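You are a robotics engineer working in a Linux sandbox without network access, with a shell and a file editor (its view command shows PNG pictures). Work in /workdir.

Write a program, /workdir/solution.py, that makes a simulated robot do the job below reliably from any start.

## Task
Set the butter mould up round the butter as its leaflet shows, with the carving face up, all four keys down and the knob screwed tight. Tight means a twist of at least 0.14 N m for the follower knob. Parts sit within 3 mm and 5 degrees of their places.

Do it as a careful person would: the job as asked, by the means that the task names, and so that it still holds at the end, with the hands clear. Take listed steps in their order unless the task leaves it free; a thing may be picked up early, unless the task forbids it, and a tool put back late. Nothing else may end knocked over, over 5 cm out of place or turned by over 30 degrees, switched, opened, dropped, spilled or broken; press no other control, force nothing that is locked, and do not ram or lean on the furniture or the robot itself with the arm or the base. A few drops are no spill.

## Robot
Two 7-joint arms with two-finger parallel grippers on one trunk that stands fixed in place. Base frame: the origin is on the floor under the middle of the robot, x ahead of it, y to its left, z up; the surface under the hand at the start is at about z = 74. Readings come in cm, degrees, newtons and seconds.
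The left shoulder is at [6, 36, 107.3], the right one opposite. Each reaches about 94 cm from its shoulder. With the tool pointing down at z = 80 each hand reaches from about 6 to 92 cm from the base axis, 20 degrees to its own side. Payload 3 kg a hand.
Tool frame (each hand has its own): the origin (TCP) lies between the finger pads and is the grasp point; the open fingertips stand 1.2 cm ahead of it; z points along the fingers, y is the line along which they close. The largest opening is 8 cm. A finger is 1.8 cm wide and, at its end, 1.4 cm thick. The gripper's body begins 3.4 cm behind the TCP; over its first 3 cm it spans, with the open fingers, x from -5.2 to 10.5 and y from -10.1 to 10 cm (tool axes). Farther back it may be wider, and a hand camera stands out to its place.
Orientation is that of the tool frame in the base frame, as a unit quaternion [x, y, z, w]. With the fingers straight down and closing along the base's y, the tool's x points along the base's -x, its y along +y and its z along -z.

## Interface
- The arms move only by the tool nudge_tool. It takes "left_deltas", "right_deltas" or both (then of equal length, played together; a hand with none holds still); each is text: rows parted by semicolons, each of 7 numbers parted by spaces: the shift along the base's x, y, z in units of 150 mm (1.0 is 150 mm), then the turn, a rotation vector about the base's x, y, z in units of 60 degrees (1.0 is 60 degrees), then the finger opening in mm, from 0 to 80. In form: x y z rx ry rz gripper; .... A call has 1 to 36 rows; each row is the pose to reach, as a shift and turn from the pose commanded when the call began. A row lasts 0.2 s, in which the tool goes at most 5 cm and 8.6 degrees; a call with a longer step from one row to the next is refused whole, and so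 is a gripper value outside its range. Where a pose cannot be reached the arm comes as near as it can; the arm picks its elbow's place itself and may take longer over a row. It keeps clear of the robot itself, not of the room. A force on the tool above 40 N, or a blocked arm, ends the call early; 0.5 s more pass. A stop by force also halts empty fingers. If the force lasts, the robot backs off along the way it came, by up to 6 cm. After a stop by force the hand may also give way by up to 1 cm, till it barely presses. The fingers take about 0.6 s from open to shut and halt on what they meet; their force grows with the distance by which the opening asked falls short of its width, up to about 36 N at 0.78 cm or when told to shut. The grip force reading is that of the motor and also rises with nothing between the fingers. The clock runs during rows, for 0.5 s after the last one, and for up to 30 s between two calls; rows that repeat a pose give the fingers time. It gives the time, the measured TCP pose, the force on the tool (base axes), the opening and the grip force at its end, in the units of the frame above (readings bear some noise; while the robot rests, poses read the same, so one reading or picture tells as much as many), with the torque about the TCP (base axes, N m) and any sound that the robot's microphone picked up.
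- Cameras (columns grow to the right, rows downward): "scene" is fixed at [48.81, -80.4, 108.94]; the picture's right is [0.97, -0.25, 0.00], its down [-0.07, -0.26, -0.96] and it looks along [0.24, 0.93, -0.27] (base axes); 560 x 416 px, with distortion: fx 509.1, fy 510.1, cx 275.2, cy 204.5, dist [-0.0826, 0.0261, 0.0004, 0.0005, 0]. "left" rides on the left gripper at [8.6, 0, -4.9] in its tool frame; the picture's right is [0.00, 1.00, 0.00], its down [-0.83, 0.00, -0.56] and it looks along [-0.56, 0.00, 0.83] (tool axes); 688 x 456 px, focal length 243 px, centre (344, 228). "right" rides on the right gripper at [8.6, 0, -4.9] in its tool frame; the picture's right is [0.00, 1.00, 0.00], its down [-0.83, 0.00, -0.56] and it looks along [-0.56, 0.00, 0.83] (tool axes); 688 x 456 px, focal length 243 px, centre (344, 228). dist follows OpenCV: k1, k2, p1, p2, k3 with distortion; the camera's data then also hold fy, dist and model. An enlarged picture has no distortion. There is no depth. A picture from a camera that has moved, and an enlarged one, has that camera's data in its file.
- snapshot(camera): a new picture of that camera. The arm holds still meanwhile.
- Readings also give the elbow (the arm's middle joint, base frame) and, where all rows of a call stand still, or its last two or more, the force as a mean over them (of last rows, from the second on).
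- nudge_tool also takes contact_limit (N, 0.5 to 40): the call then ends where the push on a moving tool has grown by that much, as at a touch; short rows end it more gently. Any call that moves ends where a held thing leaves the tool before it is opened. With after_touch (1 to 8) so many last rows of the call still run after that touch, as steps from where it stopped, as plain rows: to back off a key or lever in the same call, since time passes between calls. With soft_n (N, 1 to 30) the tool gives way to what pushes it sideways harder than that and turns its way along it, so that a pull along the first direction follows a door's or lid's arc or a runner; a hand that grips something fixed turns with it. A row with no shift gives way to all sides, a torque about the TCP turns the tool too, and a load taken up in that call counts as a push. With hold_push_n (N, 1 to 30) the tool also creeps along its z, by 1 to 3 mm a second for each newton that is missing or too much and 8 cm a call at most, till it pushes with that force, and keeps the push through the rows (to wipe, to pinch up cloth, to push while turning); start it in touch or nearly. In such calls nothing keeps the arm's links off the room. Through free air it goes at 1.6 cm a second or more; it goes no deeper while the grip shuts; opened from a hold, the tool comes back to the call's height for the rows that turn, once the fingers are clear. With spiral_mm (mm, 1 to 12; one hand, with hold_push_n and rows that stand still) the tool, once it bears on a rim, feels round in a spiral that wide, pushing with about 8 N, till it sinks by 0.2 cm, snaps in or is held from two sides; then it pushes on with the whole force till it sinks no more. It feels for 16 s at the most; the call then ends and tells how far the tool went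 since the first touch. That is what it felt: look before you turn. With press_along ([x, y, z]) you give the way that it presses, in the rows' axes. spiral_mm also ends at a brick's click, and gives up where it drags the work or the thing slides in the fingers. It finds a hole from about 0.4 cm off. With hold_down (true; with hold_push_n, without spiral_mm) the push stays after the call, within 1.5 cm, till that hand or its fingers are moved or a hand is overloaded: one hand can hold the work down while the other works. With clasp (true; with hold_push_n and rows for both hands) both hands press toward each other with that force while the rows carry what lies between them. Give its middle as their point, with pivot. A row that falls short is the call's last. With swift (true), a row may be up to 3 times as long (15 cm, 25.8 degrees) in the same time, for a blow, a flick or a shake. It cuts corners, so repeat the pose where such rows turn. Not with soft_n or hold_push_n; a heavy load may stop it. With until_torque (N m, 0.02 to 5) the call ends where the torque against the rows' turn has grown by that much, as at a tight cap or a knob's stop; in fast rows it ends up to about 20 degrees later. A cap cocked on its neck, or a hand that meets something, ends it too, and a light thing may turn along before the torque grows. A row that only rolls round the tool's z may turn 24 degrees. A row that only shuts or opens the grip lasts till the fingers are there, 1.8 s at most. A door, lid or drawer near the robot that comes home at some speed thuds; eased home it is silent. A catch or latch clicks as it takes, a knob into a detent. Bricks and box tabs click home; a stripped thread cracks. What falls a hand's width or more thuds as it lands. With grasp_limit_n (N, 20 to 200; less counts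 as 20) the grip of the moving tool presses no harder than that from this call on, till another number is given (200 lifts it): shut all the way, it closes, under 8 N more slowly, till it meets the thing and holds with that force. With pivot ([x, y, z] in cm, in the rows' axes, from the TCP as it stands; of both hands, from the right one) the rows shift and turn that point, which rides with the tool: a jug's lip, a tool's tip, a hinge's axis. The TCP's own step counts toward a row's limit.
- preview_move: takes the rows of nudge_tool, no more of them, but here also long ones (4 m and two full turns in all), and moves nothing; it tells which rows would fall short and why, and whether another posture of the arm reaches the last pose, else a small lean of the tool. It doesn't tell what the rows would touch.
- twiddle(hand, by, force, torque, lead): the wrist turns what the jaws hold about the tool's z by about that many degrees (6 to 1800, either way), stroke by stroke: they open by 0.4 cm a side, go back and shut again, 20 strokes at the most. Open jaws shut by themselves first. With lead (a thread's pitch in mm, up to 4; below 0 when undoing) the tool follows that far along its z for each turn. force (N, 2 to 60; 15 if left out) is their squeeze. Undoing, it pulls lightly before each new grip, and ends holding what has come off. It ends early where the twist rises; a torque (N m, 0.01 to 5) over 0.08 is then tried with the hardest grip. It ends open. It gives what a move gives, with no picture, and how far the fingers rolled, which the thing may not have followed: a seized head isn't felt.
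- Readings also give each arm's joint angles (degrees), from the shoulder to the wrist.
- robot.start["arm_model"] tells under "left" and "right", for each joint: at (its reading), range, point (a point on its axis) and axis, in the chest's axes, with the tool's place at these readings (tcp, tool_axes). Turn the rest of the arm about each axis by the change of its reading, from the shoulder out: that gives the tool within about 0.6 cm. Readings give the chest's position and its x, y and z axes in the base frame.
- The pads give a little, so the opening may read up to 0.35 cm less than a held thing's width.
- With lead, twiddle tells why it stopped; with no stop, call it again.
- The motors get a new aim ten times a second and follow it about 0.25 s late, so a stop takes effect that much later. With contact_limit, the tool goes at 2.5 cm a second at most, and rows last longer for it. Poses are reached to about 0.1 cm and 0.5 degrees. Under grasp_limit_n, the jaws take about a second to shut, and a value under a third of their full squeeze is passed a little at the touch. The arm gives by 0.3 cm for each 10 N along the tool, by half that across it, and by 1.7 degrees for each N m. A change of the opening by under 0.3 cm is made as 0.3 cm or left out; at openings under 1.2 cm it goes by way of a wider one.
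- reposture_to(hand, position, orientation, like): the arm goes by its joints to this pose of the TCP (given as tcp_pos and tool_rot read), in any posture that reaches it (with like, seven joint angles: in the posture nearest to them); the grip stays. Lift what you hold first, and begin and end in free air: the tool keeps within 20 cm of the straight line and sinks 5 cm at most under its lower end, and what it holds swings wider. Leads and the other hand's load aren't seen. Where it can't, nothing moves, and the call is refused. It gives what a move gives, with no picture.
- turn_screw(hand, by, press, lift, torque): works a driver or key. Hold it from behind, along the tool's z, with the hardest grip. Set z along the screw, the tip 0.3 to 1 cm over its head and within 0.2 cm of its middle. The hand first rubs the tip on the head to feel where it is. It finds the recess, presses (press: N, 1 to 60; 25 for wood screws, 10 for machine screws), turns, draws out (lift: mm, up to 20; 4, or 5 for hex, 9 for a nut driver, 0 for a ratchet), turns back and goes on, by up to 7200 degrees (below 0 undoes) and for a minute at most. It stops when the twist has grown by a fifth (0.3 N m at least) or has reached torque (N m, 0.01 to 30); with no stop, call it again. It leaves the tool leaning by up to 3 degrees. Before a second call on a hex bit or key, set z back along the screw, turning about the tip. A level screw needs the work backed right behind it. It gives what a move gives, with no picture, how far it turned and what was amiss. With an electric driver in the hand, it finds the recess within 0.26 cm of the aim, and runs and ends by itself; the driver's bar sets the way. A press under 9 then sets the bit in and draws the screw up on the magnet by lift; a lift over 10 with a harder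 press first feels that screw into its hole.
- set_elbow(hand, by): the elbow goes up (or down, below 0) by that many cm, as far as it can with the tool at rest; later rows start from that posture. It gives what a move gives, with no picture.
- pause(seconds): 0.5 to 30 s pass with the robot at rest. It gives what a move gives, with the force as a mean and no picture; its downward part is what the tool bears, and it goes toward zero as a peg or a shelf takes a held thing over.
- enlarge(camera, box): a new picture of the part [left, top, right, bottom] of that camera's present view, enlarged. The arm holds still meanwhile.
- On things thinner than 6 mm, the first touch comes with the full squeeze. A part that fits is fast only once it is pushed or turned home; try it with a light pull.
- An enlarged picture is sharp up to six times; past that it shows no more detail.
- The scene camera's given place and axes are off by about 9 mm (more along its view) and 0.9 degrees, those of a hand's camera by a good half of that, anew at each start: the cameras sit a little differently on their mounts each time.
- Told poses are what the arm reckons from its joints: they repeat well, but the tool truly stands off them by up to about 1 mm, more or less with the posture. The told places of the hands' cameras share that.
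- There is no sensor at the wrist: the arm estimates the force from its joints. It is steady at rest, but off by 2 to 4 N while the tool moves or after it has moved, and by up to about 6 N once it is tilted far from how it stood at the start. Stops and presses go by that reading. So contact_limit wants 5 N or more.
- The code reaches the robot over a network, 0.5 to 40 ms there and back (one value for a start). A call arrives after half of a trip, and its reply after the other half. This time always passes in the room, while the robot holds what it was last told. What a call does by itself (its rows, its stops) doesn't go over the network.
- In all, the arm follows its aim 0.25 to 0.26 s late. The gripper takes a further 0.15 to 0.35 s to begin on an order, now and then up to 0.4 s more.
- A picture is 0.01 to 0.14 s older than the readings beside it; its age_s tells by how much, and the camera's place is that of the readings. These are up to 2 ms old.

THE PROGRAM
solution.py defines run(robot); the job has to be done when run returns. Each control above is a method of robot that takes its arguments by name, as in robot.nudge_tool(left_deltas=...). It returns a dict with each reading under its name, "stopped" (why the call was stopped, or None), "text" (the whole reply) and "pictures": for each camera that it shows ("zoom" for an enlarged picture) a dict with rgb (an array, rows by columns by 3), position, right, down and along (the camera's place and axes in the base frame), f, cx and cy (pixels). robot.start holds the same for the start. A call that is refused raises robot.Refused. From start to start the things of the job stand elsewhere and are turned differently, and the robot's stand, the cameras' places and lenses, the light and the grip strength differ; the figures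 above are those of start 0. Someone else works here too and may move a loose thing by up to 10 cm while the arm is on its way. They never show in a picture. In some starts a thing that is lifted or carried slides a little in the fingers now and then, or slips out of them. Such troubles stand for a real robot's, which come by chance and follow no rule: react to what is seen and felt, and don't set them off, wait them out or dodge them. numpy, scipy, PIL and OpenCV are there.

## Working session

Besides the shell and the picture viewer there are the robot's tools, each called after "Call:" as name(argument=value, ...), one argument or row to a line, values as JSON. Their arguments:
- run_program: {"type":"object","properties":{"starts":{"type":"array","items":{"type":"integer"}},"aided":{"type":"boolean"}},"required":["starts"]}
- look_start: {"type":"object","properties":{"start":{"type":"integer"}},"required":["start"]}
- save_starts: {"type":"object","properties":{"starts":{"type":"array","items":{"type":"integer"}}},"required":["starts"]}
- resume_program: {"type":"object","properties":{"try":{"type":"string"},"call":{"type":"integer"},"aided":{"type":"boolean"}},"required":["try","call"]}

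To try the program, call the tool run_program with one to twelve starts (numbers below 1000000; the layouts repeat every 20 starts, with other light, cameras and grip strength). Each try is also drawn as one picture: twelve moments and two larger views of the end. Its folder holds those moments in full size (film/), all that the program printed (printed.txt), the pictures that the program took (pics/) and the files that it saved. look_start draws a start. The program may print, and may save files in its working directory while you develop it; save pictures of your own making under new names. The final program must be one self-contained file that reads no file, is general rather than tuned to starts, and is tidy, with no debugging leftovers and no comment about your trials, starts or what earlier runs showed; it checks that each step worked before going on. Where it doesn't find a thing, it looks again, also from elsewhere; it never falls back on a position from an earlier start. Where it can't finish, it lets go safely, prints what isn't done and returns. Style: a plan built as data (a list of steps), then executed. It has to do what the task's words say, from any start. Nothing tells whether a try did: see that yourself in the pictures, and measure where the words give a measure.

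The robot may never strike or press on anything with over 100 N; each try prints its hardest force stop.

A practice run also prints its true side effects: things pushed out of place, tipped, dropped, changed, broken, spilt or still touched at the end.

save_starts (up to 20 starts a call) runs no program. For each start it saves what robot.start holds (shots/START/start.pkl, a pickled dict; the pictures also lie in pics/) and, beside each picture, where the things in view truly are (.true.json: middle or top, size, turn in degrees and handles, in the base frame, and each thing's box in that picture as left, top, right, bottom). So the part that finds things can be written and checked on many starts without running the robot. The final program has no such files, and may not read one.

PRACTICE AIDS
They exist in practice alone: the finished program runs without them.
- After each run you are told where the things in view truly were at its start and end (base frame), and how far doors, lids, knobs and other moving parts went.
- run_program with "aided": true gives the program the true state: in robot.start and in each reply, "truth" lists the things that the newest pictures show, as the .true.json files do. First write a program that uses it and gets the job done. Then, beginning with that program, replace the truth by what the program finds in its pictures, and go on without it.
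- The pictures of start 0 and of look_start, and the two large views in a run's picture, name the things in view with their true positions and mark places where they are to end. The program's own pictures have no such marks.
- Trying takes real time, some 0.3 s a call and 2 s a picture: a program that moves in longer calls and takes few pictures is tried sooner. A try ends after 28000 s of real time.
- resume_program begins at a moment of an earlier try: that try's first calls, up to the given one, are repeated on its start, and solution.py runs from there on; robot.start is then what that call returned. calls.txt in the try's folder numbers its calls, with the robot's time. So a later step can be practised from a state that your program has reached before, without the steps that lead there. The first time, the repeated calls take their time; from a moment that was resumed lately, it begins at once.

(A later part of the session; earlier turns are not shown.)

```bash
cd /workdir && cat src/f_bench.py src/h_run.py dev/hooks.py
```

```text
# ---------------------------------------------------------------- keeping track of things

SURE = 0.68
WORK_AREA = np.array([66.0, 0.0, TABLE])


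class Bench:
    """The two hands, and all that is known of the things on the table."""

    def __init__(self, robot):
        readings = dict(robot.start)
        self.hands = [Hand(robot, name, readings) for name in ("left", "right")]
        self.things = []

    def other(self, hand):
        return self.hands[hand is self.hands[0]]

    def all(self, kind):
        return [t for t in self.things if t.kind == kind]

    def besides(self, thing):
        return [t for t in self.things if t is not thing and t not in thing.riders]

    def carrier(self, part):
        return next((t for t in self.things if part in t.riders), None)

    def loosen(self, part):
        if self.carrier(part):
            self.carrier(part).riders.remove(part)

    # ------------------------------------------------ getting about

    def travel(self, hand, T):
        """Goes to T by way of a level above everything on the table, with the other hand out of the way."""
        self.park(self.other(hand))
        self.cross(hand, T)

    def cross(self, hand, T):
        tops = [apply(t.T, t.shape.corners)[:, 2].max() for t in self.things if t.kind != "leaflet" and t is not hand.held]
        hang = max(P[2, 3] - lowest(hand.bodies(P)) for P in [hand.aim] + hand.way(hand.aim, T))
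        level = max(tops + [TABLE + 10]) + 2.0 + hang
        start, end = [shifted(P, max(0.0, level - P[2, 3]) * Z) for P in (hand.aim, T)]
        hand.go(start, end, pace=3.0 if hand.held else 4.0)
        if end[2, 3] > T[2, 3] and hand.feel(T):
            raise Trouble(f"the {hand.name} hand met something on its way down")

    def park(self, hand):
        if not hand.is_parked:
            self.cross(hand, hand.parking)

    def view(self, hand, *things):
        points = np.vstack([t.centre + corners(*[t.shape.radius * 0.7 + 1.5] * 3) for t in things]) if things else None
        return hand.view(self.other(hand), points)

    def look_at(self, point, distance, turn=0, slant=22, hand=None):
        """Brings a camera to where it sees the point, turned that far from the line from its shoulder."""
        hand = hand or min(self.hands, key=lambda h: (h.held is not None, size(point - h.shoulder)))
        out = (point - hand.shoulder) * [1, 1, 0]
        heading = np.degrees(np.arctan2(out[1], out[0])) - turn * hand.side
        changes = itertools.product(range(-16, 60, 2), (0, 6, 12, 18), (0, 30, -30, 60))
        tools = (viewpoint(point - short * unit(out), distance, heading - more * hand.side, slant - steeper)
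                 for short, steeper, more in sorted(changes, key=lambda change: np.abs(change) @ [1, 0.5, 0.2]))
        tool = next((T for T in tools if hand.reaches(T, 2.0)), None)
        if tool is None:
            raise Trouble("no camera can be brought there")
        hand.open_if_empty()
        self.travel(hand, tool)
        return hand

    # ------------------------------------------------ finding

    def overviews(self, turn=0):
        views = []
        for hand in self.hands:
            hand.open_if_empty()
            self.cross(hand, viewpoint(WORK_AREA + 27 * hand.side * Y, 46, -turn * hand.side, 10 if turn == 0 else 22))
        for hand in self.hands:
            views.append(self.view(hand))
        return views

    def best_in(self, views, model, others, middle=None, reach=(32, 36)):
        """The thing like the model that agrees best with all the views, and how sure it is."""
        found = []
        for view in views[:4]:
            around = middle if middle is not None else np.r_[WORK_AREA[0] + 28 * (model.kind == "leaflet"), 0.6 * view.eye[1]]
            results = search(view, model, around, reach, others)[:2]
            if model.kind == "rack" and not model.riders:
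                results = [(settle([view], rack, others), rack) for _, bare in results for rack in filled_racks(bare)]
            found += results
        found.sort(key=lambda result: -result[0])
        if len(views) > 1 and views[0].mount.known:
            found = [(settle(views, thing, others), thing) for _, thing in found[:5]]
        return max(found, key=lambda result: result[0], default=(0.0, None))

    def find(self, kinds, views=()):
        """Adds a thing of each kind to what is known, looking from other sides while one is missing; returns the last views."""
        for turn in (0, 40, -40, 0):
            views = views or self.overviews(turn)
            for kind in kinds:
                if not self.all(kind):
                    sureness, thing = self.best_in(views, Thing(kind, np.eye(4)), self.things)
                    if sureness > (0.55 if kind in FITTINGS else SURE):
                        self.things += [thing] + thing.riders
                    elif kind == "rack":
                        break
            missing = [kind for kind in kinds if not self.all(kind) and kind not in ("board", "leaflet")]
            if not missing:
                return views
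            views = ()
        raise Trouble("not found: " + ", ".join(missing))

    def survey(self):
        """Works out how the hands' cameras truly sit, and finds everything."""
        self.things = []
        overviews = self.find(["rack", "sole", "board"])
        views = [self.calibrate(hand, overview) for hand, overview in zip(self.hands, overviews)]
        views = [view for pair in zip(*views) for view in pair]
        self.things = [t for t in self.things if t.kind != "board" or settle(views, t, self.things) > 0.6]
        self.find(["board", "plate", "butter", "follower", "knob", "leaflet"], views)

    def calibrate(self, hand, overview):
        sole, views = self.all("sole")[0], [overview]
        for _ in range(3):
            for turn, slant in ((0, 25), (80, 30), (170, 12)):
                views.append(self.view(self.look_at(sole.centre, 27, turn, slant, hand)))
            priors = {t: on_table(t, 1.0) for t in self.things if t.kind in FITTINGS[:3]}
            fit(views, priors, self.things, (1.2, 0.8) + COARSE, calibrate=True)
            if all(share_found(*fit([v], {t: Prior(t.T, 1e-3, 1e-3) for t in priors}, self.things, (0.1,)).values()) > 0.55
                   for v in views[-3:]):
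                hand.mount.known = True
                return views
            hand.mount.error, hand.mount.known, views = np.zeros(6), False, []
            for thing in priors:
                self.relocate(thing)
        raise Trouble(f"the {hand.name} camera's pictures do not agree")

    def confirm(self, view, thing, earlier=()):
        """Refits a thing near where it was, along with earlier views of it; returns whether it is still there."""
        carrier = self.carrier(thing) or thing
        before = carrier.T
        prior = on_table(carrier, 0.5) if carrier.kind in FITTINGS else Prior(before, 0.5, 4.0)
        support = fit([view], {carrier: prior}, self.things, (0.5, 0.3) + FINE[1:])
        there = share_found(*support.values()) > 0.55 and (thing is carrier or support[thing][0] > 0.45 * support[thing][1])
        if not there or earlier:
            there = there and (not earlier or size(step_between(before, carrier.T) / np.repeat([0.5, 5.0], 3)) < 1)
            carrier.move_to(before)
        if there and earlier:
            fit([view] + list(earlier), {carrier: prior}, self.things)
        return there

    def examine(self, thing, turns=(0, 90)):
        """Looks closely at a thing from two sides; returns those views if it is there."""
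        views = [self.view(self.look_at(thing.centre, 16 + thing.shape.radius, turn, 28), thing) for turn in turns]
        before = thing.T
        if refine(views, thing, self.things) > SURE:
            return views
        thing.move_to(before)
        return None

    def relocate(self, thing):
        """Looks for a thing that is not where it was: first near there, then all over the table."""
        carrier = self.carrier(thing)
        if carrier:
            self.relocate(carrier)
            if self.confirm(self.view(self.look_at(thing.centre, 24), thing), thing):
                return []
            self.loosen(thing)
        others, last = self.besides(thing), thing.centre
        for near, turn in ((True, 0), (True, 90), (False, 0), (True, 170), (False, 40)):
            if near:
                views = [self.view(self.look_at(last * [1, 1, 0] + TABLE * Z, 22 + thing.shape.radius, turn, 12))]
                sureness, found = self.best_in(views, thing, others, last, (16, 16))
            else:
                sureness, found = self.best_in(self.overviews(turn), thing, others)
            if sureness > 0.55:
                thing.move_to(min((found.T @ S for S in HALF_TURN), key=lambda T: size(step_between(T, thing.T)[3:])))
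                views = self.examine(thing, (turn, turn + 90 if turn < 90 else turn - 90))
                if views:
                    return views
        raise Trouble(f"the {thing.kind} cannot be found")


def filled_racks(bare):
    """The rack with its parts in their slots, both ways round."""
    for S in HALF_TURN:
        rack = Thing("rack", bare.T @ S)
        rack.riders = [Thing(kind, rack.T @ slot) for kind, slots in RACK_SLOTS.items() for slot in slots]
        yield rack


PLAN = [("survey",), ("bring_sole_near",),
        ("fit_part", "end", 0), ("fit_part", "end", 1),
        ("fit_part", "plate", 0),
        ("fit_part", "butter", 0),
        ("fit_part", "side", 0), ("fit_part", "side", 1),
        ("fit_part", "key", 0), ("fit_part", "key", 1), ("fit_part", "key", 2), ("fit_part", "key", 3),
        ("fit_part", "follower", 0),
        ("fit_part", "knob", 0),
        ("inspect",)]
ATTEMPTS = 5


def words_for(step):
    return " ".join(str(word) for word in step).replace("_", " ")


def run(robot):
    """Always does the first step of the plan that is not done, so that a step that came undone is taken up again."""
    job, attempts, troubled = Job(robot), collections.Counter(), False
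    while (left := [step for step in PLAN if step not in job.done]) and attempts[left[0]] < ATTEMPTS:
        step = left[0]
        try:
            if troubled:
                job.recover()
                troubled = False
            else:
                attempts[step] += 1
                getattr(job, step[0])(*step[1:])
                job.done.add(step)
        except (Trouble, robot.Refused) as trouble:
            print(f"{words_for(step)}: {trouble}")
            attempts[step] += troubled
            troubled = True
    job.stand_clear()
    print("Not done: " + "; ".join(map(words_for, left)) if left else "The mould is set up.")

# ======== dev hooks
import pickle, time, functools, traceback, copy
np.set_printoptions(precision=2,suppress=True,linewidth=200)
KIND={'mould sole':'sole','mould end':'end','mould side':'side','mould key':'key','carved print plate':'plate','butter block':'butter','mould follower':'follower','follower knob':'knob','mould rack':'rack','mould parts board':'board','mould leaflet':'leaflet'}
_f=open('log.txt','w'); _p=open('log.pkl','wb'); G={'job':None,'n':0,'depth':0,'calls':0,'truth':None,'view':None}
def log(*a): print(' '*G['depth'],*a,file=_f,flush=True)
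def fmt(a):
    if isinstance(a,Thing): return '%s@%s/%.0f/t%.0f'%(a.kind,a.centre,yaw_of(a.T),tilt_of(a.T))
    if isinstance(a,Hand): return a.name
    if isinstance(a,Grasp): return 'G(p%s z%s y%s w%.1f r%d o%s)'%(a.T[:3,3],a.T[:3,2],a.T[:3,1],a.width,a.roll,a.opening)
    if isinstance(a,View): return 'v%d'%a.n
    if isinstance(a,(float,np.floating)): return '%.2f'%a
    if isinstance(a,np.ndarray): return str(a[:3,3] if a.shape==(4,4) else a)
    if isinstance(a,(list,tuple)): return '['+','.join(map(fmt,a[:3]))+']'
    if isinstance(a,(str,int,bool,np.bool_)) or a is None: return str(a)
    return '.'
def trace(cls,name,pre=False,post=None):
    f=getattr(cls,name)
    @functools.wraps(f)
    def g(self,*a,**k):
        if pre: log('>',name,*map(fmt,a),'call',G['calls'],'t',G['job'].hands[0].readings['t']); G['depth']+=1
        t0=time.process_time()
        try: r=f(self,*a,**k)
        except Trouble as e:
            if not getattr(e,'seen',0): log('!!',name,e); e.seen=1
            raise
        finally: G['depth']-=pre
        dt=time.process_time()-t0
        if post: log(name,post(self,a,r),'(%.0fs)'%dt if dt>3 else '')
        return r
    setattr(cls,name,g)
def vs_truth(t):
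    c=[np.array(x['centre']) for x in (G['truth'] or []) if KIND.get(x['name'])==t.kind]
    return 'true%+s'%(min(c,key=lambda q:size(q-t.centre))-t.centre) if c else ''
_fit=fit
def fit(views,priors,others=(),*a,**k):
    before={t:t.T for t in priors}; r=_fit(views,priors,others,*a,**k); G['support']=r; G['step']={t:step_between(before[t],t.T) for t in priors}; return r
def sup(): return ' '.join('%s %.0f/%.0f'%(t.kind[:3],*s) for t,s in G['support'].items() if s[1]>0)
def flush_view():
    if G['view']:
        d=G['view']; d['after']=[(t.kind,t.T) for t in G['job'].things]; pickle.dump(d,_p); _p.flush(); G['view']=None
_view=Hand.view
def view(self,other,points=None):
    flush_view(); aim=self.aim; v=_view(self,other,points); G['aimerr']=step_between(aim,self.aim); v.n=G['n']; G['n']+=1
    G['view']=dict(tag=v.n,hand=self.name,told=v.told,f=v.f,middle=v.middle,rgb=cv2.imencode('.png',v.rgb)[1],tool=self.tool,gap=self.gap,otool=other.tool,ogap=other.gap,mount=self.mount.error.copy(),before=[(t.kind,t.T) for t in G['job'].things],truth=G['truth'],held=self.held and G['job'].things.index(self.held))
    return v
Hand.view=view
_take=Hand.take_in
def take_in(self,reply):
    if not reply: return _take(self,reply)
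    flush_view(); r=_take(self,reply); n=self.name
    extra=[l.replace('the force on the tool changed by as much as was asked','touch').split('; the commanded')[0][:200] for l in r['text'].split('\n') if not l.startswith(('left_','right_','t:','chest','left joints','right joints','stops so far','fingers rolled','strokes'))]
    if extra or G.get('verbose'): log('   *',n,self.tool[:3,3],'F',r[n+'_ft_force'],'gap',self.gap,r[n+'_grip_force'],extra)
    return r
Hand.take_in=take_in
class Spy:
    def __init__(s,r): s.r=r; s.start=r.start; s.Refused=r.Refused
    def __getattr__(s,name):
        def call(**k):
            G['calls']+=1; r=getattr(s.r,name)(**k)
            if r.get('truth'): G['truth']=r['truth']
            return r
        return call
_init=Job.__init__
def init(self,robot): G['job']=self; _init(self,robot)
Job.__init__=init
for n in("fit_part","survey","bring_sole_near","relocate","draw_nearer","pass_on","put_down","screw_down","recover","inspect","stand_clear"):
    if hasattr(Job,n): trace(Job,n,True)
trace(Job,'best_in',post=lambda s,a,r:'%s %.2f %s'%(a[1].kind,r[0],fmt(r[1])))
trace(Job,'calibrate',post=lambda s,a,r:'%s %s %s'%(a[0].name,a[0].mount.error,sup()))
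trace(Job,'confirm',post=lambda s,a,r:'%s %s %s step%s %s %s'%(fmt(a[0]),r,fmt(a[1]),list(G['step'].values())[0],sup(),vs_truth(a[1])))
trace(Job,'measure_hold',post=lambda s,a,r:'%s tcp%s lean%s %s %s'%(fmt(a[1]),inv(a[0].hold)[:3,3],inv(a[0].hold)[:3,2],sup(),vs_truth(a[0].held)))
trace(Job,'measure',post=lambda s,a,r:'off%s F%s ae%s'%(step_between(a[1].place,inv(a[1].base.T)@a[0].held.T),a[0].force,G['aimerr'][:3]))
trace(Job,'choose_pick',post=lambda s,a,r:'%s %s J%s'%(fmt(a[0]),fmt(r),r[0] and np.array(r[0].posture(r[1].tool(a[0].T)))))
trace(Job,'examine',post=lambda s,a,r:'%s %s %s %s'%(fmt(r),fmt(a[0]),sup(),vs_truth(a[0])))
trace(Job,'free_slide',post=lambda s,a,r:fmt(r))
trace(Job,'misfit',post=lambda s,a,r:'%s %.2f %s %s %s'%(fmt(a[0]),r,list(G['step'].values())[0],sup(),vs_truth(a[1])))
trace(Hand,'grip_gently',post=lambda s,a,r:'%s %.2f gap %.2f N %.1f'%(s.name,s.opening,s.gap,s.grip_force))
trace(Hand,'grip',post=lambda s,a,r:'%s %.2f gap %.2f N %.1f'%(s.name,s.opening,s.gap,s.readings[s.name+'_grip_force']))
_run=run
def run(robot):
    try: _run(Spy(robot))
    except Exception as e:
        log(traceback.format_exc()); print('EXC',repr(e)[:200])
    flush_view(); log('end, calls',G['calls'],'cpu %.0f'%time.process_time())
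```

```bash
cd /workdir && cat src/g_job.py
```

```text
# ---------------------------------------------------------------- the job

# The stations through which each part goes home, as shifts from its place; y counts outward.
STATIONS = {"end": [(0, 0, 4.0), (0, 0, 1.5), (0, 0, -0.12)],
            "plate": [(0, 0, 9.0), (0, 0, 7.2), (0, 0, 0.8), (0, 0, -0.08)],
            "butter": [(0, 0, 7.5), (0, 0, 1.0), (0, 0, 0)],
            "side": [(0, 4.8, 8.0), (0, 4.8, 1.0), (0, 4.2, 0.08), (0, -0.1, 0.08)],
            "key": [(0, 0, 6.0), (0, 0, 3.3), (0, 0, -0.15)],
            "follower": [(0, 0, 4.0), (0, 0, 1.8), (0, 0, -0.05)],
            "knob": [(0, 0, 3.3), (0, 0, 1.4), (0, 0, 0.2)]}
REACH = 78.5
KNOB_TORQUE_NM = 0.22


class Job(Bench):
    def __init__(self, robot):
        super().__init__(robot)
        self.robot, self.fitted, self.done = robot, {}, set()

    @property
    def sole(self):
        return self.all("sole")[0]

    def target(self, kind, number):
        place = PLACES[kind][number]
        stations = [np.multiply(shift, (1, np.sign(place[1, 3]), 1)) for shift in STATIONS[kind]]
        base = {"knob": ("follower", 0), "key": ("end", number // 2)}.get(kind)
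        if base:
            return Target(self.fitted[base], inv(PLACES[base[0]][base[1]]) @ place, stations)
        return Target(self.sole, place, stations)

    # ------------------------------------------------ the sole

    def overreach(self, T):
        """How far the farthest place on a sole at T lies beyond easy reach of the hand that serves it."""
        left, right = self.hands
        spots = [(left, p) for p in apply(T, np.r_[corners(7.9, 4.9, 0), corners(0, 8.5, 0)])] + [(right, T[:3, 3])]
        return max(size((p - hand.shoulder)[:2]) for hand, p in spots) - REACH

    def free_slide(self, obstacles):
        """The shortest slide of the sole into reach that keeps it off the obstacles, or None."""
        sole, options = self.sole, []
        room = min(0.6, clearance(bodies([sole]), obstacles) - 0.1)
        for direction in circle(1, 0, 72):
            slides = [d * direction for d in np.arange(1.0, 32.0)]
            ends = [i for i, slide in enumerate(slides) if self.overreach(shifted(sole.T, slide)) < -0.7]
            if ends:
                gaps = [clearance([(sole.shape, shifted(sole.T, slide))], obstacles, 4.0) for slide in slides[ends[0]::-2]]
                if min(gaps) > room:
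                    options.append((ends[0] - 2 * gaps[0], slides[ends[0]]))
        return min(options, key=lambda option: option[0])[1] if options else None

    def bring_sole_near(self):
        """Slides the sole over the table, with two fingertips in its recess, until all its places are in reach."""
        sole = self.sole
        for _ in range(4):
            if self.overreach(sole.T) < 0.5:
                return
            slide = self.free_slide(bodies(self.besides(sole)))
            if slide is None:
                slide = self.free_slide(bodies([t for t in self.besides(sole) if t.kind in FITTINGS]))
            if slide is None:
                raise Trouble("the sole is out of reach and hemmed in")
            way = slide @ sole.T[:3, :3]
            by_wall = way / max(abs(way[0]) / 4.3, abs(way[1]) / 1.9)
            presses = [(hand, pose(by_wall + 3.75 * Z, rot(Z, yaw) @ DOWN @ rot(Y, pitch)))
                       for pitch in (0, -15, 15, -30, 30) for yaw in (90, -90)
                       for hand in sorted(self.hands, key=lambda h: size(sole.p - h.shoulder))]
            hand, press = next(((h, P) for h, P in presses if h.reaches(sole.T @ P) and h.reaches(shifted(sole.T @ P, slide))), (None, None))
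            if hand is None:
                raise Trouble("the sole is out of reach")
            hand.opening = 5.0
            self.travel(hand, shifted(sole.T @ press, 10 * Z))
            if self.confirm(self.view(hand), sole):
                hand.feel(shifted(sole.T @ press, 1.5 * Z), shifted(sole.T @ press, -0.1 * Z))
                pressed = shifted(hand.aim, -0.3 * Z)
                hand.follow(hand.route((pressed, shifted(pressed, slide + 0.6 * unit(slide))), 0.5))
                sole.move_to(shifted(sole.T, (hand.tool - sole.T @ press)[:3, 3] * [1, 1, 0] - 0.5 * unit(slide)))
                hand.go(shifted(hand.aim, 14 * Z))
                if settle([self.view(hand)], sole, self.things) > SURE:
                    continue
            self.relocate(sole)
        raise Trouble("the sole does not slide into reach")

    # ------------------------------------------------ picking up

    def choose_pick(self, part, target):
        obstacles = bodies(self.besides(part))
        if part.kind == "knob":
            level = square_to(np.cross(Z, part.T[:3, 2]) + 0.05 * part.T[:3, 0], part.T[:3, 2])
            part.T = pose(part.p, np.c_[level, np.cross(part.T[:3, 2], level), part.T[:3, 2]])
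        fitting, others = list(grasps(part.kind, True)), list(grasps(part.kind, False))
        options = [picks(self.hands, part, obstacles, fitting, lambda hand, grasp: target.turned_for(hand, part, grasp, obstacles)),
                   picks(self.hands, part, obstacles, others, lambda hand, grasp: handover(hand, grasp, self.other(hand), part, target, obstacles)),
                   picks(self.hands, part, obstacles, fitting + others, lambda hand, grasp: True)]
        if tilt_of(part.T) < 30 and part.kind in ("plate", "butter", "follower"):
            del options[1]
        return next(itertools.chain(*options), (None, None))

    def draw_nearer(self, part):
        """Hooks the fingertips behind a part that is hard to reach and slides it in; returns whether that could be tried."""
        for hand, opening, tools in hooks(self.hands, part, self.besides(part)):
            hand.opening = opening
            self.travel(hand, backed(tools[0], APPROACH + 2))
            if hand.reach_in(tools[0]):
                hand.feel(*tools[1:], pace=0.3)
                part.T = shifted(part.T, (hand.tool - tools[0])[:3, 3] * [1, 1, 0.5])
                hand.feel(shifted(hand.aim, 0.8 * unit((tools[0] - tools[-1])[:3, 3] * [1, 1, 0])))
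            hand.feel(backed(hand.aim, APPROACH))
            return True
        return False

    def come_over(self, part, target):
        """Brings a hand to just short of the part, looking at it on the way; returns the hand and its grasp."""
        views = [] if self.carrier(part) else self.examine(part) or self.relocate(part)
        for _ in range(6):
            hand, grasp = self.choose_pick(part, target)
            if (not grasp or part.kind == "butter" and abs(grasp.roll) > 4) and not self.carrier(part) and self.draw_nearer(part):
                views = self.examine(part) or self.relocate(part)
                continue
            if not grasp:
                raise Trouble(f"the {part.kind} lies where no hand can take it")
            hand.opening = grasp.opening
            self.travel(hand, shifted(backed(grasp.tool(part.T), APPROACH), 7 * Z))
            if self.confirm(self.view(hand, part), part, views):
                if hand.feel(backed(grasp.tool(part.T), APPROACH)):
                    raise Trouble(f"something is in the way to the {part.kind}")
                if self.confirm(self.view(hand, part), part, views):
                    if hand.reaches(grasp.tool(part.T), -0.3) and opening_for(grasp, part.T, part, bodies(self.besides(part))):
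                        return hand, grasp
                    continue
            views = self.relocate(part)
        raise Trouble(f"no grasp on the {part.kind} holds up")

    def close_on(self, hand, part, grasp):
        """Goes in, shuts the fingers and checks that the part is between them."""
        tool = grasp.tool(part.T)
        if not hand.reach_in(backed(tool, 2.5), tool):
            raise Trouble(f"the fingers met something at the {part.kind}")
        if part.kind == "butter":
            hand.grip_gently(grasp.width)
        else:
            hand.grip(0, grasp_limit_n=200)
        if not grasp.width - (0.9 if part.kind == "butter" else 0.45) < hand.gap < max(grasp.width, grasp.span) + 0.25:
            raise Trouble(f"the fingers missed the {part.kind}")
        self.loosen(part)
        hand.held, hand.hold, hand.width = part, inv(hand.tool) @ part.T, grasp.width

    def pick(self, part, target):
        hand, grasp = self.come_over(part, target)
        self.close_on(hand, part, grasp)
        drawn_out = shifted(hand.aim, target.way_out(part))
        if hand.feel(drawn_out, shifted(drawn_out, 2.0 * Z), limit=18):
            raise Trouble(f"the {part.kind} does not come free")
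        hand.go(shifted(hand.aim, 6.0 * Z), pace=2.0)
        self.measure_hold(hand, self.view(hand, part), [inv(grasp.T), hand.hold])
        return hand

    def measure_hold(self, hand, view, guesses=()):
        """Sees how the part lies in the fingers, which it may have slid in or left."""
        if hand.has_lost_hold:
            raise Trouble(f"the {hand.held.kind} has slipped out")
        part, others, tool, results = Thing(hand.held.kind, hand.held.T), self.besides(hand.held), hand.tool, []
        if part.kind == "butter" and hand.width > 5:
            part.shape = SQUEEZED_BUTTER
        if part.shape.weights[view.edge_points(part, others)].sum() < 25:
            return
        guesses = list(guesses) or [hand.hold]
        slid = [pose((x, 0, z), rot(Y, pitch)) @ guesses[0]
                for pitch in (0, -15, 15, -30, 30) for x, z in ((0, 0.6), (-0.8, 0), (0.8, 0))]
        for holds, tolerances in ((guesses, FINE), (slid, COARSE[1:])):
            for hold in holds:
                part.T = tool @ hold
                prior = Prior(part.T, (0.4, 0.15, 0.4), (8.0 if part.kind == "butter" else 1.5, 6.0, 2.0), tool[:3, :3])
                results.append((share_found(fit([view], {part: prior}, others, tolerances)[part]), part.T))
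            share, T = max(results, key=lambda result: result[0])
            if share > 0.6:
                break
        if share < 0.35:
            raise Trouble(f"the {part.kind} cannot be made out in the fingers")
        hand.held.T, hand.hold = T, inv(tool) @ T

    def pass_on(self, giver, target):
        """Hands the part over, so that the other hand holds it as it has to be fitted; returns that hand, or None."""
        part, taker = giver.held, self.other(giver)
        given = Grasp(inv(giver.hold), giver.width, 0)
        plan = handover(giver, given, taker, part, target, bodies(self.besides(part)))
        if not plan:
            return None
        taken, meeting = plan
        self.travel(giver, meeting @ given.T)
        taker.opening = taken.opening
        self.cross(taker, backed(taken.tool(part.T), 10))
        self.measure_hold(giver, self.view(giver, part))
        if taker.feel(backed(taken.tool(part.T), APPROACH)) or not self.confirm(self.view(taker, part), part):
            raise Trouble(f"the {part.kind} is not where the {taker.name} hand expects it")
        giver.hold = inv(giver.tool) @ part.T
        self.close_on(taker, part, taken)
        giver.held = None
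        giver.grip(giver.width + 1.0)
        giver.feel(backed(giver.aim, 4.0))
        giver.go(backed(giver.aim, 10.0))
        self.park(giver)
        self.measure_hold(taker, self.view(taker, part), [inv(taken.T)])
        return taker

    def put_down(self, hand):
        """Lays the held part on a free spot of the table."""
        spot = spot_for(hand, hand.held, hand.hold, bodies(self.besides(hand.held)))
        if spot is None:
            raise Trouble(f"there is no room to lay the {hand.held.kind} down")
        tool = spot @ inv(hand.hold)
        self.travel(hand, shifted(tool, 1.5 * Z))
        hand.feel(shifted(tool, -0.3 * Z), limit=5, pace=0.15)
        self.let_go(hand)

    # ------------------------------------------------ fitting

    def measure(self, hand, target):
        """Sees the held part and its base in one picture, where enough of them shows."""
        view = self.view(hand, hand.held) if hand.held.shape.radius < 4 else self.view(hand)
        self.measure_hold(hand, view)
        if sum(t.shape.weights[view.edge_points(t, self.things)].sum() for t in [self.sole] + self.sole.riders) > 100:
            if not self.confirm(view, self.sole):
                raise Trouble("the mould is not where it was")
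            if target.base is not self.sole:
                fit([view], {target.base: seated(target.base)}, self.things)

    def advance(self, hand, target, here, there):
        """Takes the held part to the next station; where it lands on a rim it is drawn back and tried a little aside."""
        inward = unit(there - here)
        across = np.cross(X, inward)
        gently = dict(limit=6 if hand.held.kind in ("butter", "knob") else 9, pace=0.25 if there is target.stations[-1] else 0.5)
        for aside in (0 * X, 0 * X, 0.12 * across, -0.12 * across, 0.12 * X, -0.12 * X):
            hand.feel(*[target.pose(shift + aside) @ inv(hand.hold) for shift in (here, there)], **gently)
            self.measure(hand, target)
            reached = apply(inv(target.base.T), hand.held.p) - target.place[:3, 3]
            if min(there @ inward, 0) - reached @ inward < (0.16 if there is target.stations[-1] else 0.4):
                return
            hand.feel(target.pose(here) @ inv(hand.hold), limit=15)
            self.measure(hand, target)
        raise Trouble(f"the {hand.held.kind} does not go home")

    def regrip_at_top(self, hand, target):
        """Takes a side that stands on its tenons anew by its top edge, so that the inner finger passes over the butter."""
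        side, closing = hand.held, Y * np.sign(hand.hold[1, 1])
        square = np.c_[np.cross(closing, -Z), closing, -Z]
        options = [Grasp(pose((0, 0, 6.7 + abs(pitch) / 120), square @ rot(Y, pitch)), hand.width, 0) for pitch in (0, -10, 10, -20, 20)]
        grasp = next((g for g in options if all(hand.reaches(g.tool(T)) for T in (side.T, target.pose()))), options[0])
        hand.held = None
        hand.grip(hand.width + 1.0)
        self.close_on(hand, side, grasp)
        self.measure(hand, target)

    def bring_in(self, hand, target):
        """Takes the held part through its stations, correcting at each."""
        kind, stations = hand.held.kind, list(target.stations)
        if kind == "knob":
            stations.pop()
        if kind == "side":
            stations.insert(-1, target.midway)
        self.travel(hand, target.pose(stations[0]) @ inv(hand.hold))
        self.measure(hand, target)
        for here, there in zip(stations, stations[1:]):
            if kind == "side" and there is stations[-1]:
                self.regrip_at_top(hand, target)
            try:
                self.advance(hand, target, here, there)
            except Trouble:
                if not hand.has_lost_hold:
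                    back = target.stations[-2] if kind == "side" and there is stations[-1] else here
                    hand.feel(target.pose(back) @ inv(hand.hold), limit=15)
                raise

    def screw_down(self, hand, target):
        """Sets the knob on the follower's stud and turns it until the twist has risen to that of a tight knob."""
        hand.feel(*[target.pose(shift) @ inv(hand.hold) for shift in target.stations[-2:]], limit=5, pace=0.12)
        hand.held, lean = None, lean_and_yaw(hand.aim)[0]
        on_head = apply(target.pose(), (0, 0, 3.45))
        for _ in range(12):
            reply = self.robot.twiddle(hand=hand.name, by=450, force=20, torque=KNOB_TORQUE_NM, lead=1.3)
            stopped = hand.take_in(reply)["stopped"]
            hand.aim, hand.opening = hand.tool, hand.gap
            if stopped and "torque asked for" in stopped:
                return
            hand.feel(tool_at(on_head, lean_and_yaw(hand.aim)[1], lean))
        raise Trouble("the knob does not come tight")

    def let_go(self, hand):
        hand.held = None
        hand.grip(max(hand.opening, hand.width + 0.9))
        hand.feel(backed(hand.aim, 2.5))
        hand.go(shifted(hand.aim, 4.0 * Z))

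    def misfit(self, views, part, target):
        """How far a part is seen to lie from its place; a turn, or edges that are missing, count as a distance."""
        goal = part.T = target.pose()
        support = fit(views, {part: Prior(goal, (0.3, 0.3, 0.005 if part.kind == "butter" else 0.3), 2.0)}, self.things)[part]
        middle = size(part.centre - apply(goal, part.shape.centre))
        return max(middle, 0.06 * size(step_between(goal, part.T)[3:]), 0.6 - 0.7 * share_found(support))

    def take(self, part, target):
        """Gets the part into a hand that can fit it; returns that hand and the target as it suits the hand."""
        hand = next((hand for hand in self.hands if hand.held is part), None)
        for _ in range(5):
            hand = hand or self.pick(part, target)
            turned = target.turned_for(hand, part, Grasp(inv(hand.hold), hand.width, 0), bodies(self.besides(part)), -0.2)
            if turned and hand.hold[2, 2] < (-0.99 if part.kind == "knob" else -0.7):
                return hand, turned
            hand = self.pass_on(hand, target) or self.put_down(hand)
        raise Trouble(f"the {part.kind} cannot be brought to its place")

    def fit_part(self, kind, number):
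        for hand in self.hands:
            if hand.held and hand.held.kind != kind:
                self.put_down(hand)
        part, target = self.next_part(kind), self.target(kind, number)
        for allowed in (0.17, 0.22, 0.27) if kind == "butter" else (0.27,):
            hand, turned = self.take(part, target)
            self.bring_in(hand, turned)
            if kind == "knob":
                self.screw_down(hand, turned)
            self.let_go(hand)
            views = [self.view(hand, part)]
            self.confirm(views[0], self.sole)
            if self.misfit(views, part, target) < allowed:
                break
            views = self.look_over()
            if self.misfit(views, part, target) < allowed:
                break
        else:
            raise Trouble(f"the {kind} is not in its place")
        if kind in RACK_SLOTS:
            part.T = target.pose()
            fit(views, {part: seated(part)}, self.things)
        self.sole.riders.append(part)
        self.fitted[kind, number] = part

    def next_part(self, kind):
        """A part of that kind that is not fitted yet, a loose one first."""
        spare = [t for t in self.all(kind) if t not in self.fitted.values()]
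        return min(spare, key=lambda t: self.carrier(t) is not None)

    # ------------------------------------------------ checking and recovering

    def look_over(self):
        return self.examine(self.sole) or self.relocate(self.sole)

    def inspect(self):
        """Looks the mould over; a part that is plainly off its place has to be fitted again."""
        views = self.look_over()
        for (kind, number), part in list(self.fitted.items()):
            before = part.T
            in_sight = sum(part.shape.weights[view.edge_points(part, self.things)].sum() for view in views) > 50
            if in_sight and self.misfit(views, part, Target(self.sole, PLACES[kind][number], [])) > 0.4:
                del self.fitted[kind, number]
                self.done.discard(("fit_part", kind, number))
                self.loosen(part)
            else:
                part.T = before

    def withdraw(self, hand):
        """Brings a hand out of whatever it was at and up to its parking place."""
        if hand.held and hand.has_lost_hold:
            lost, hand.held = hand.held, None
            lost.T = resting(lost.shape, lost.T[:3, :3], np.r_[lost.centre[:2], TABLE])
        hand.aim = hand.tool
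        if not hand.held and not hand.is_parked:
            hand.grip(max(hand.opening, min(hand.gap + 1.1, 8.0)) if hand.opening < hand.gap else hand.opening)
            hand.feel(backed(hand.aim, 3.0), limit=15)
        try:
            self.park(hand)
        except Trouble:
            hand.feel(shifted(hand.aim, 6.0 * Z), limit=15)
            hand.unwind()

    def recover(self):
        for hand in sorted(self.hands, key=lambda hand: hand.held is not None):
            self.withdraw(hand)
        if ("survey",) in self.done:
            self.inspect()
            if self.overreach(self.sole.T) > 0.5 and ("plate", 0) not in self.fitted:
                self.done.discard(("bring_sole_near",))

    def stand_clear(self):
        """Lays down whatever is still held, and parks both hands."""
        for hand in self.hands:
            with contextlib.suppress(Trouble, self.robot.Refused):
                self.withdraw(hand)
        for hand in self.hands:
            with contextlib.suppress(Trouble, self.robot.Refused):
                if hand.held:
                    self.put_down(hand)
                    self.park(hand)
```

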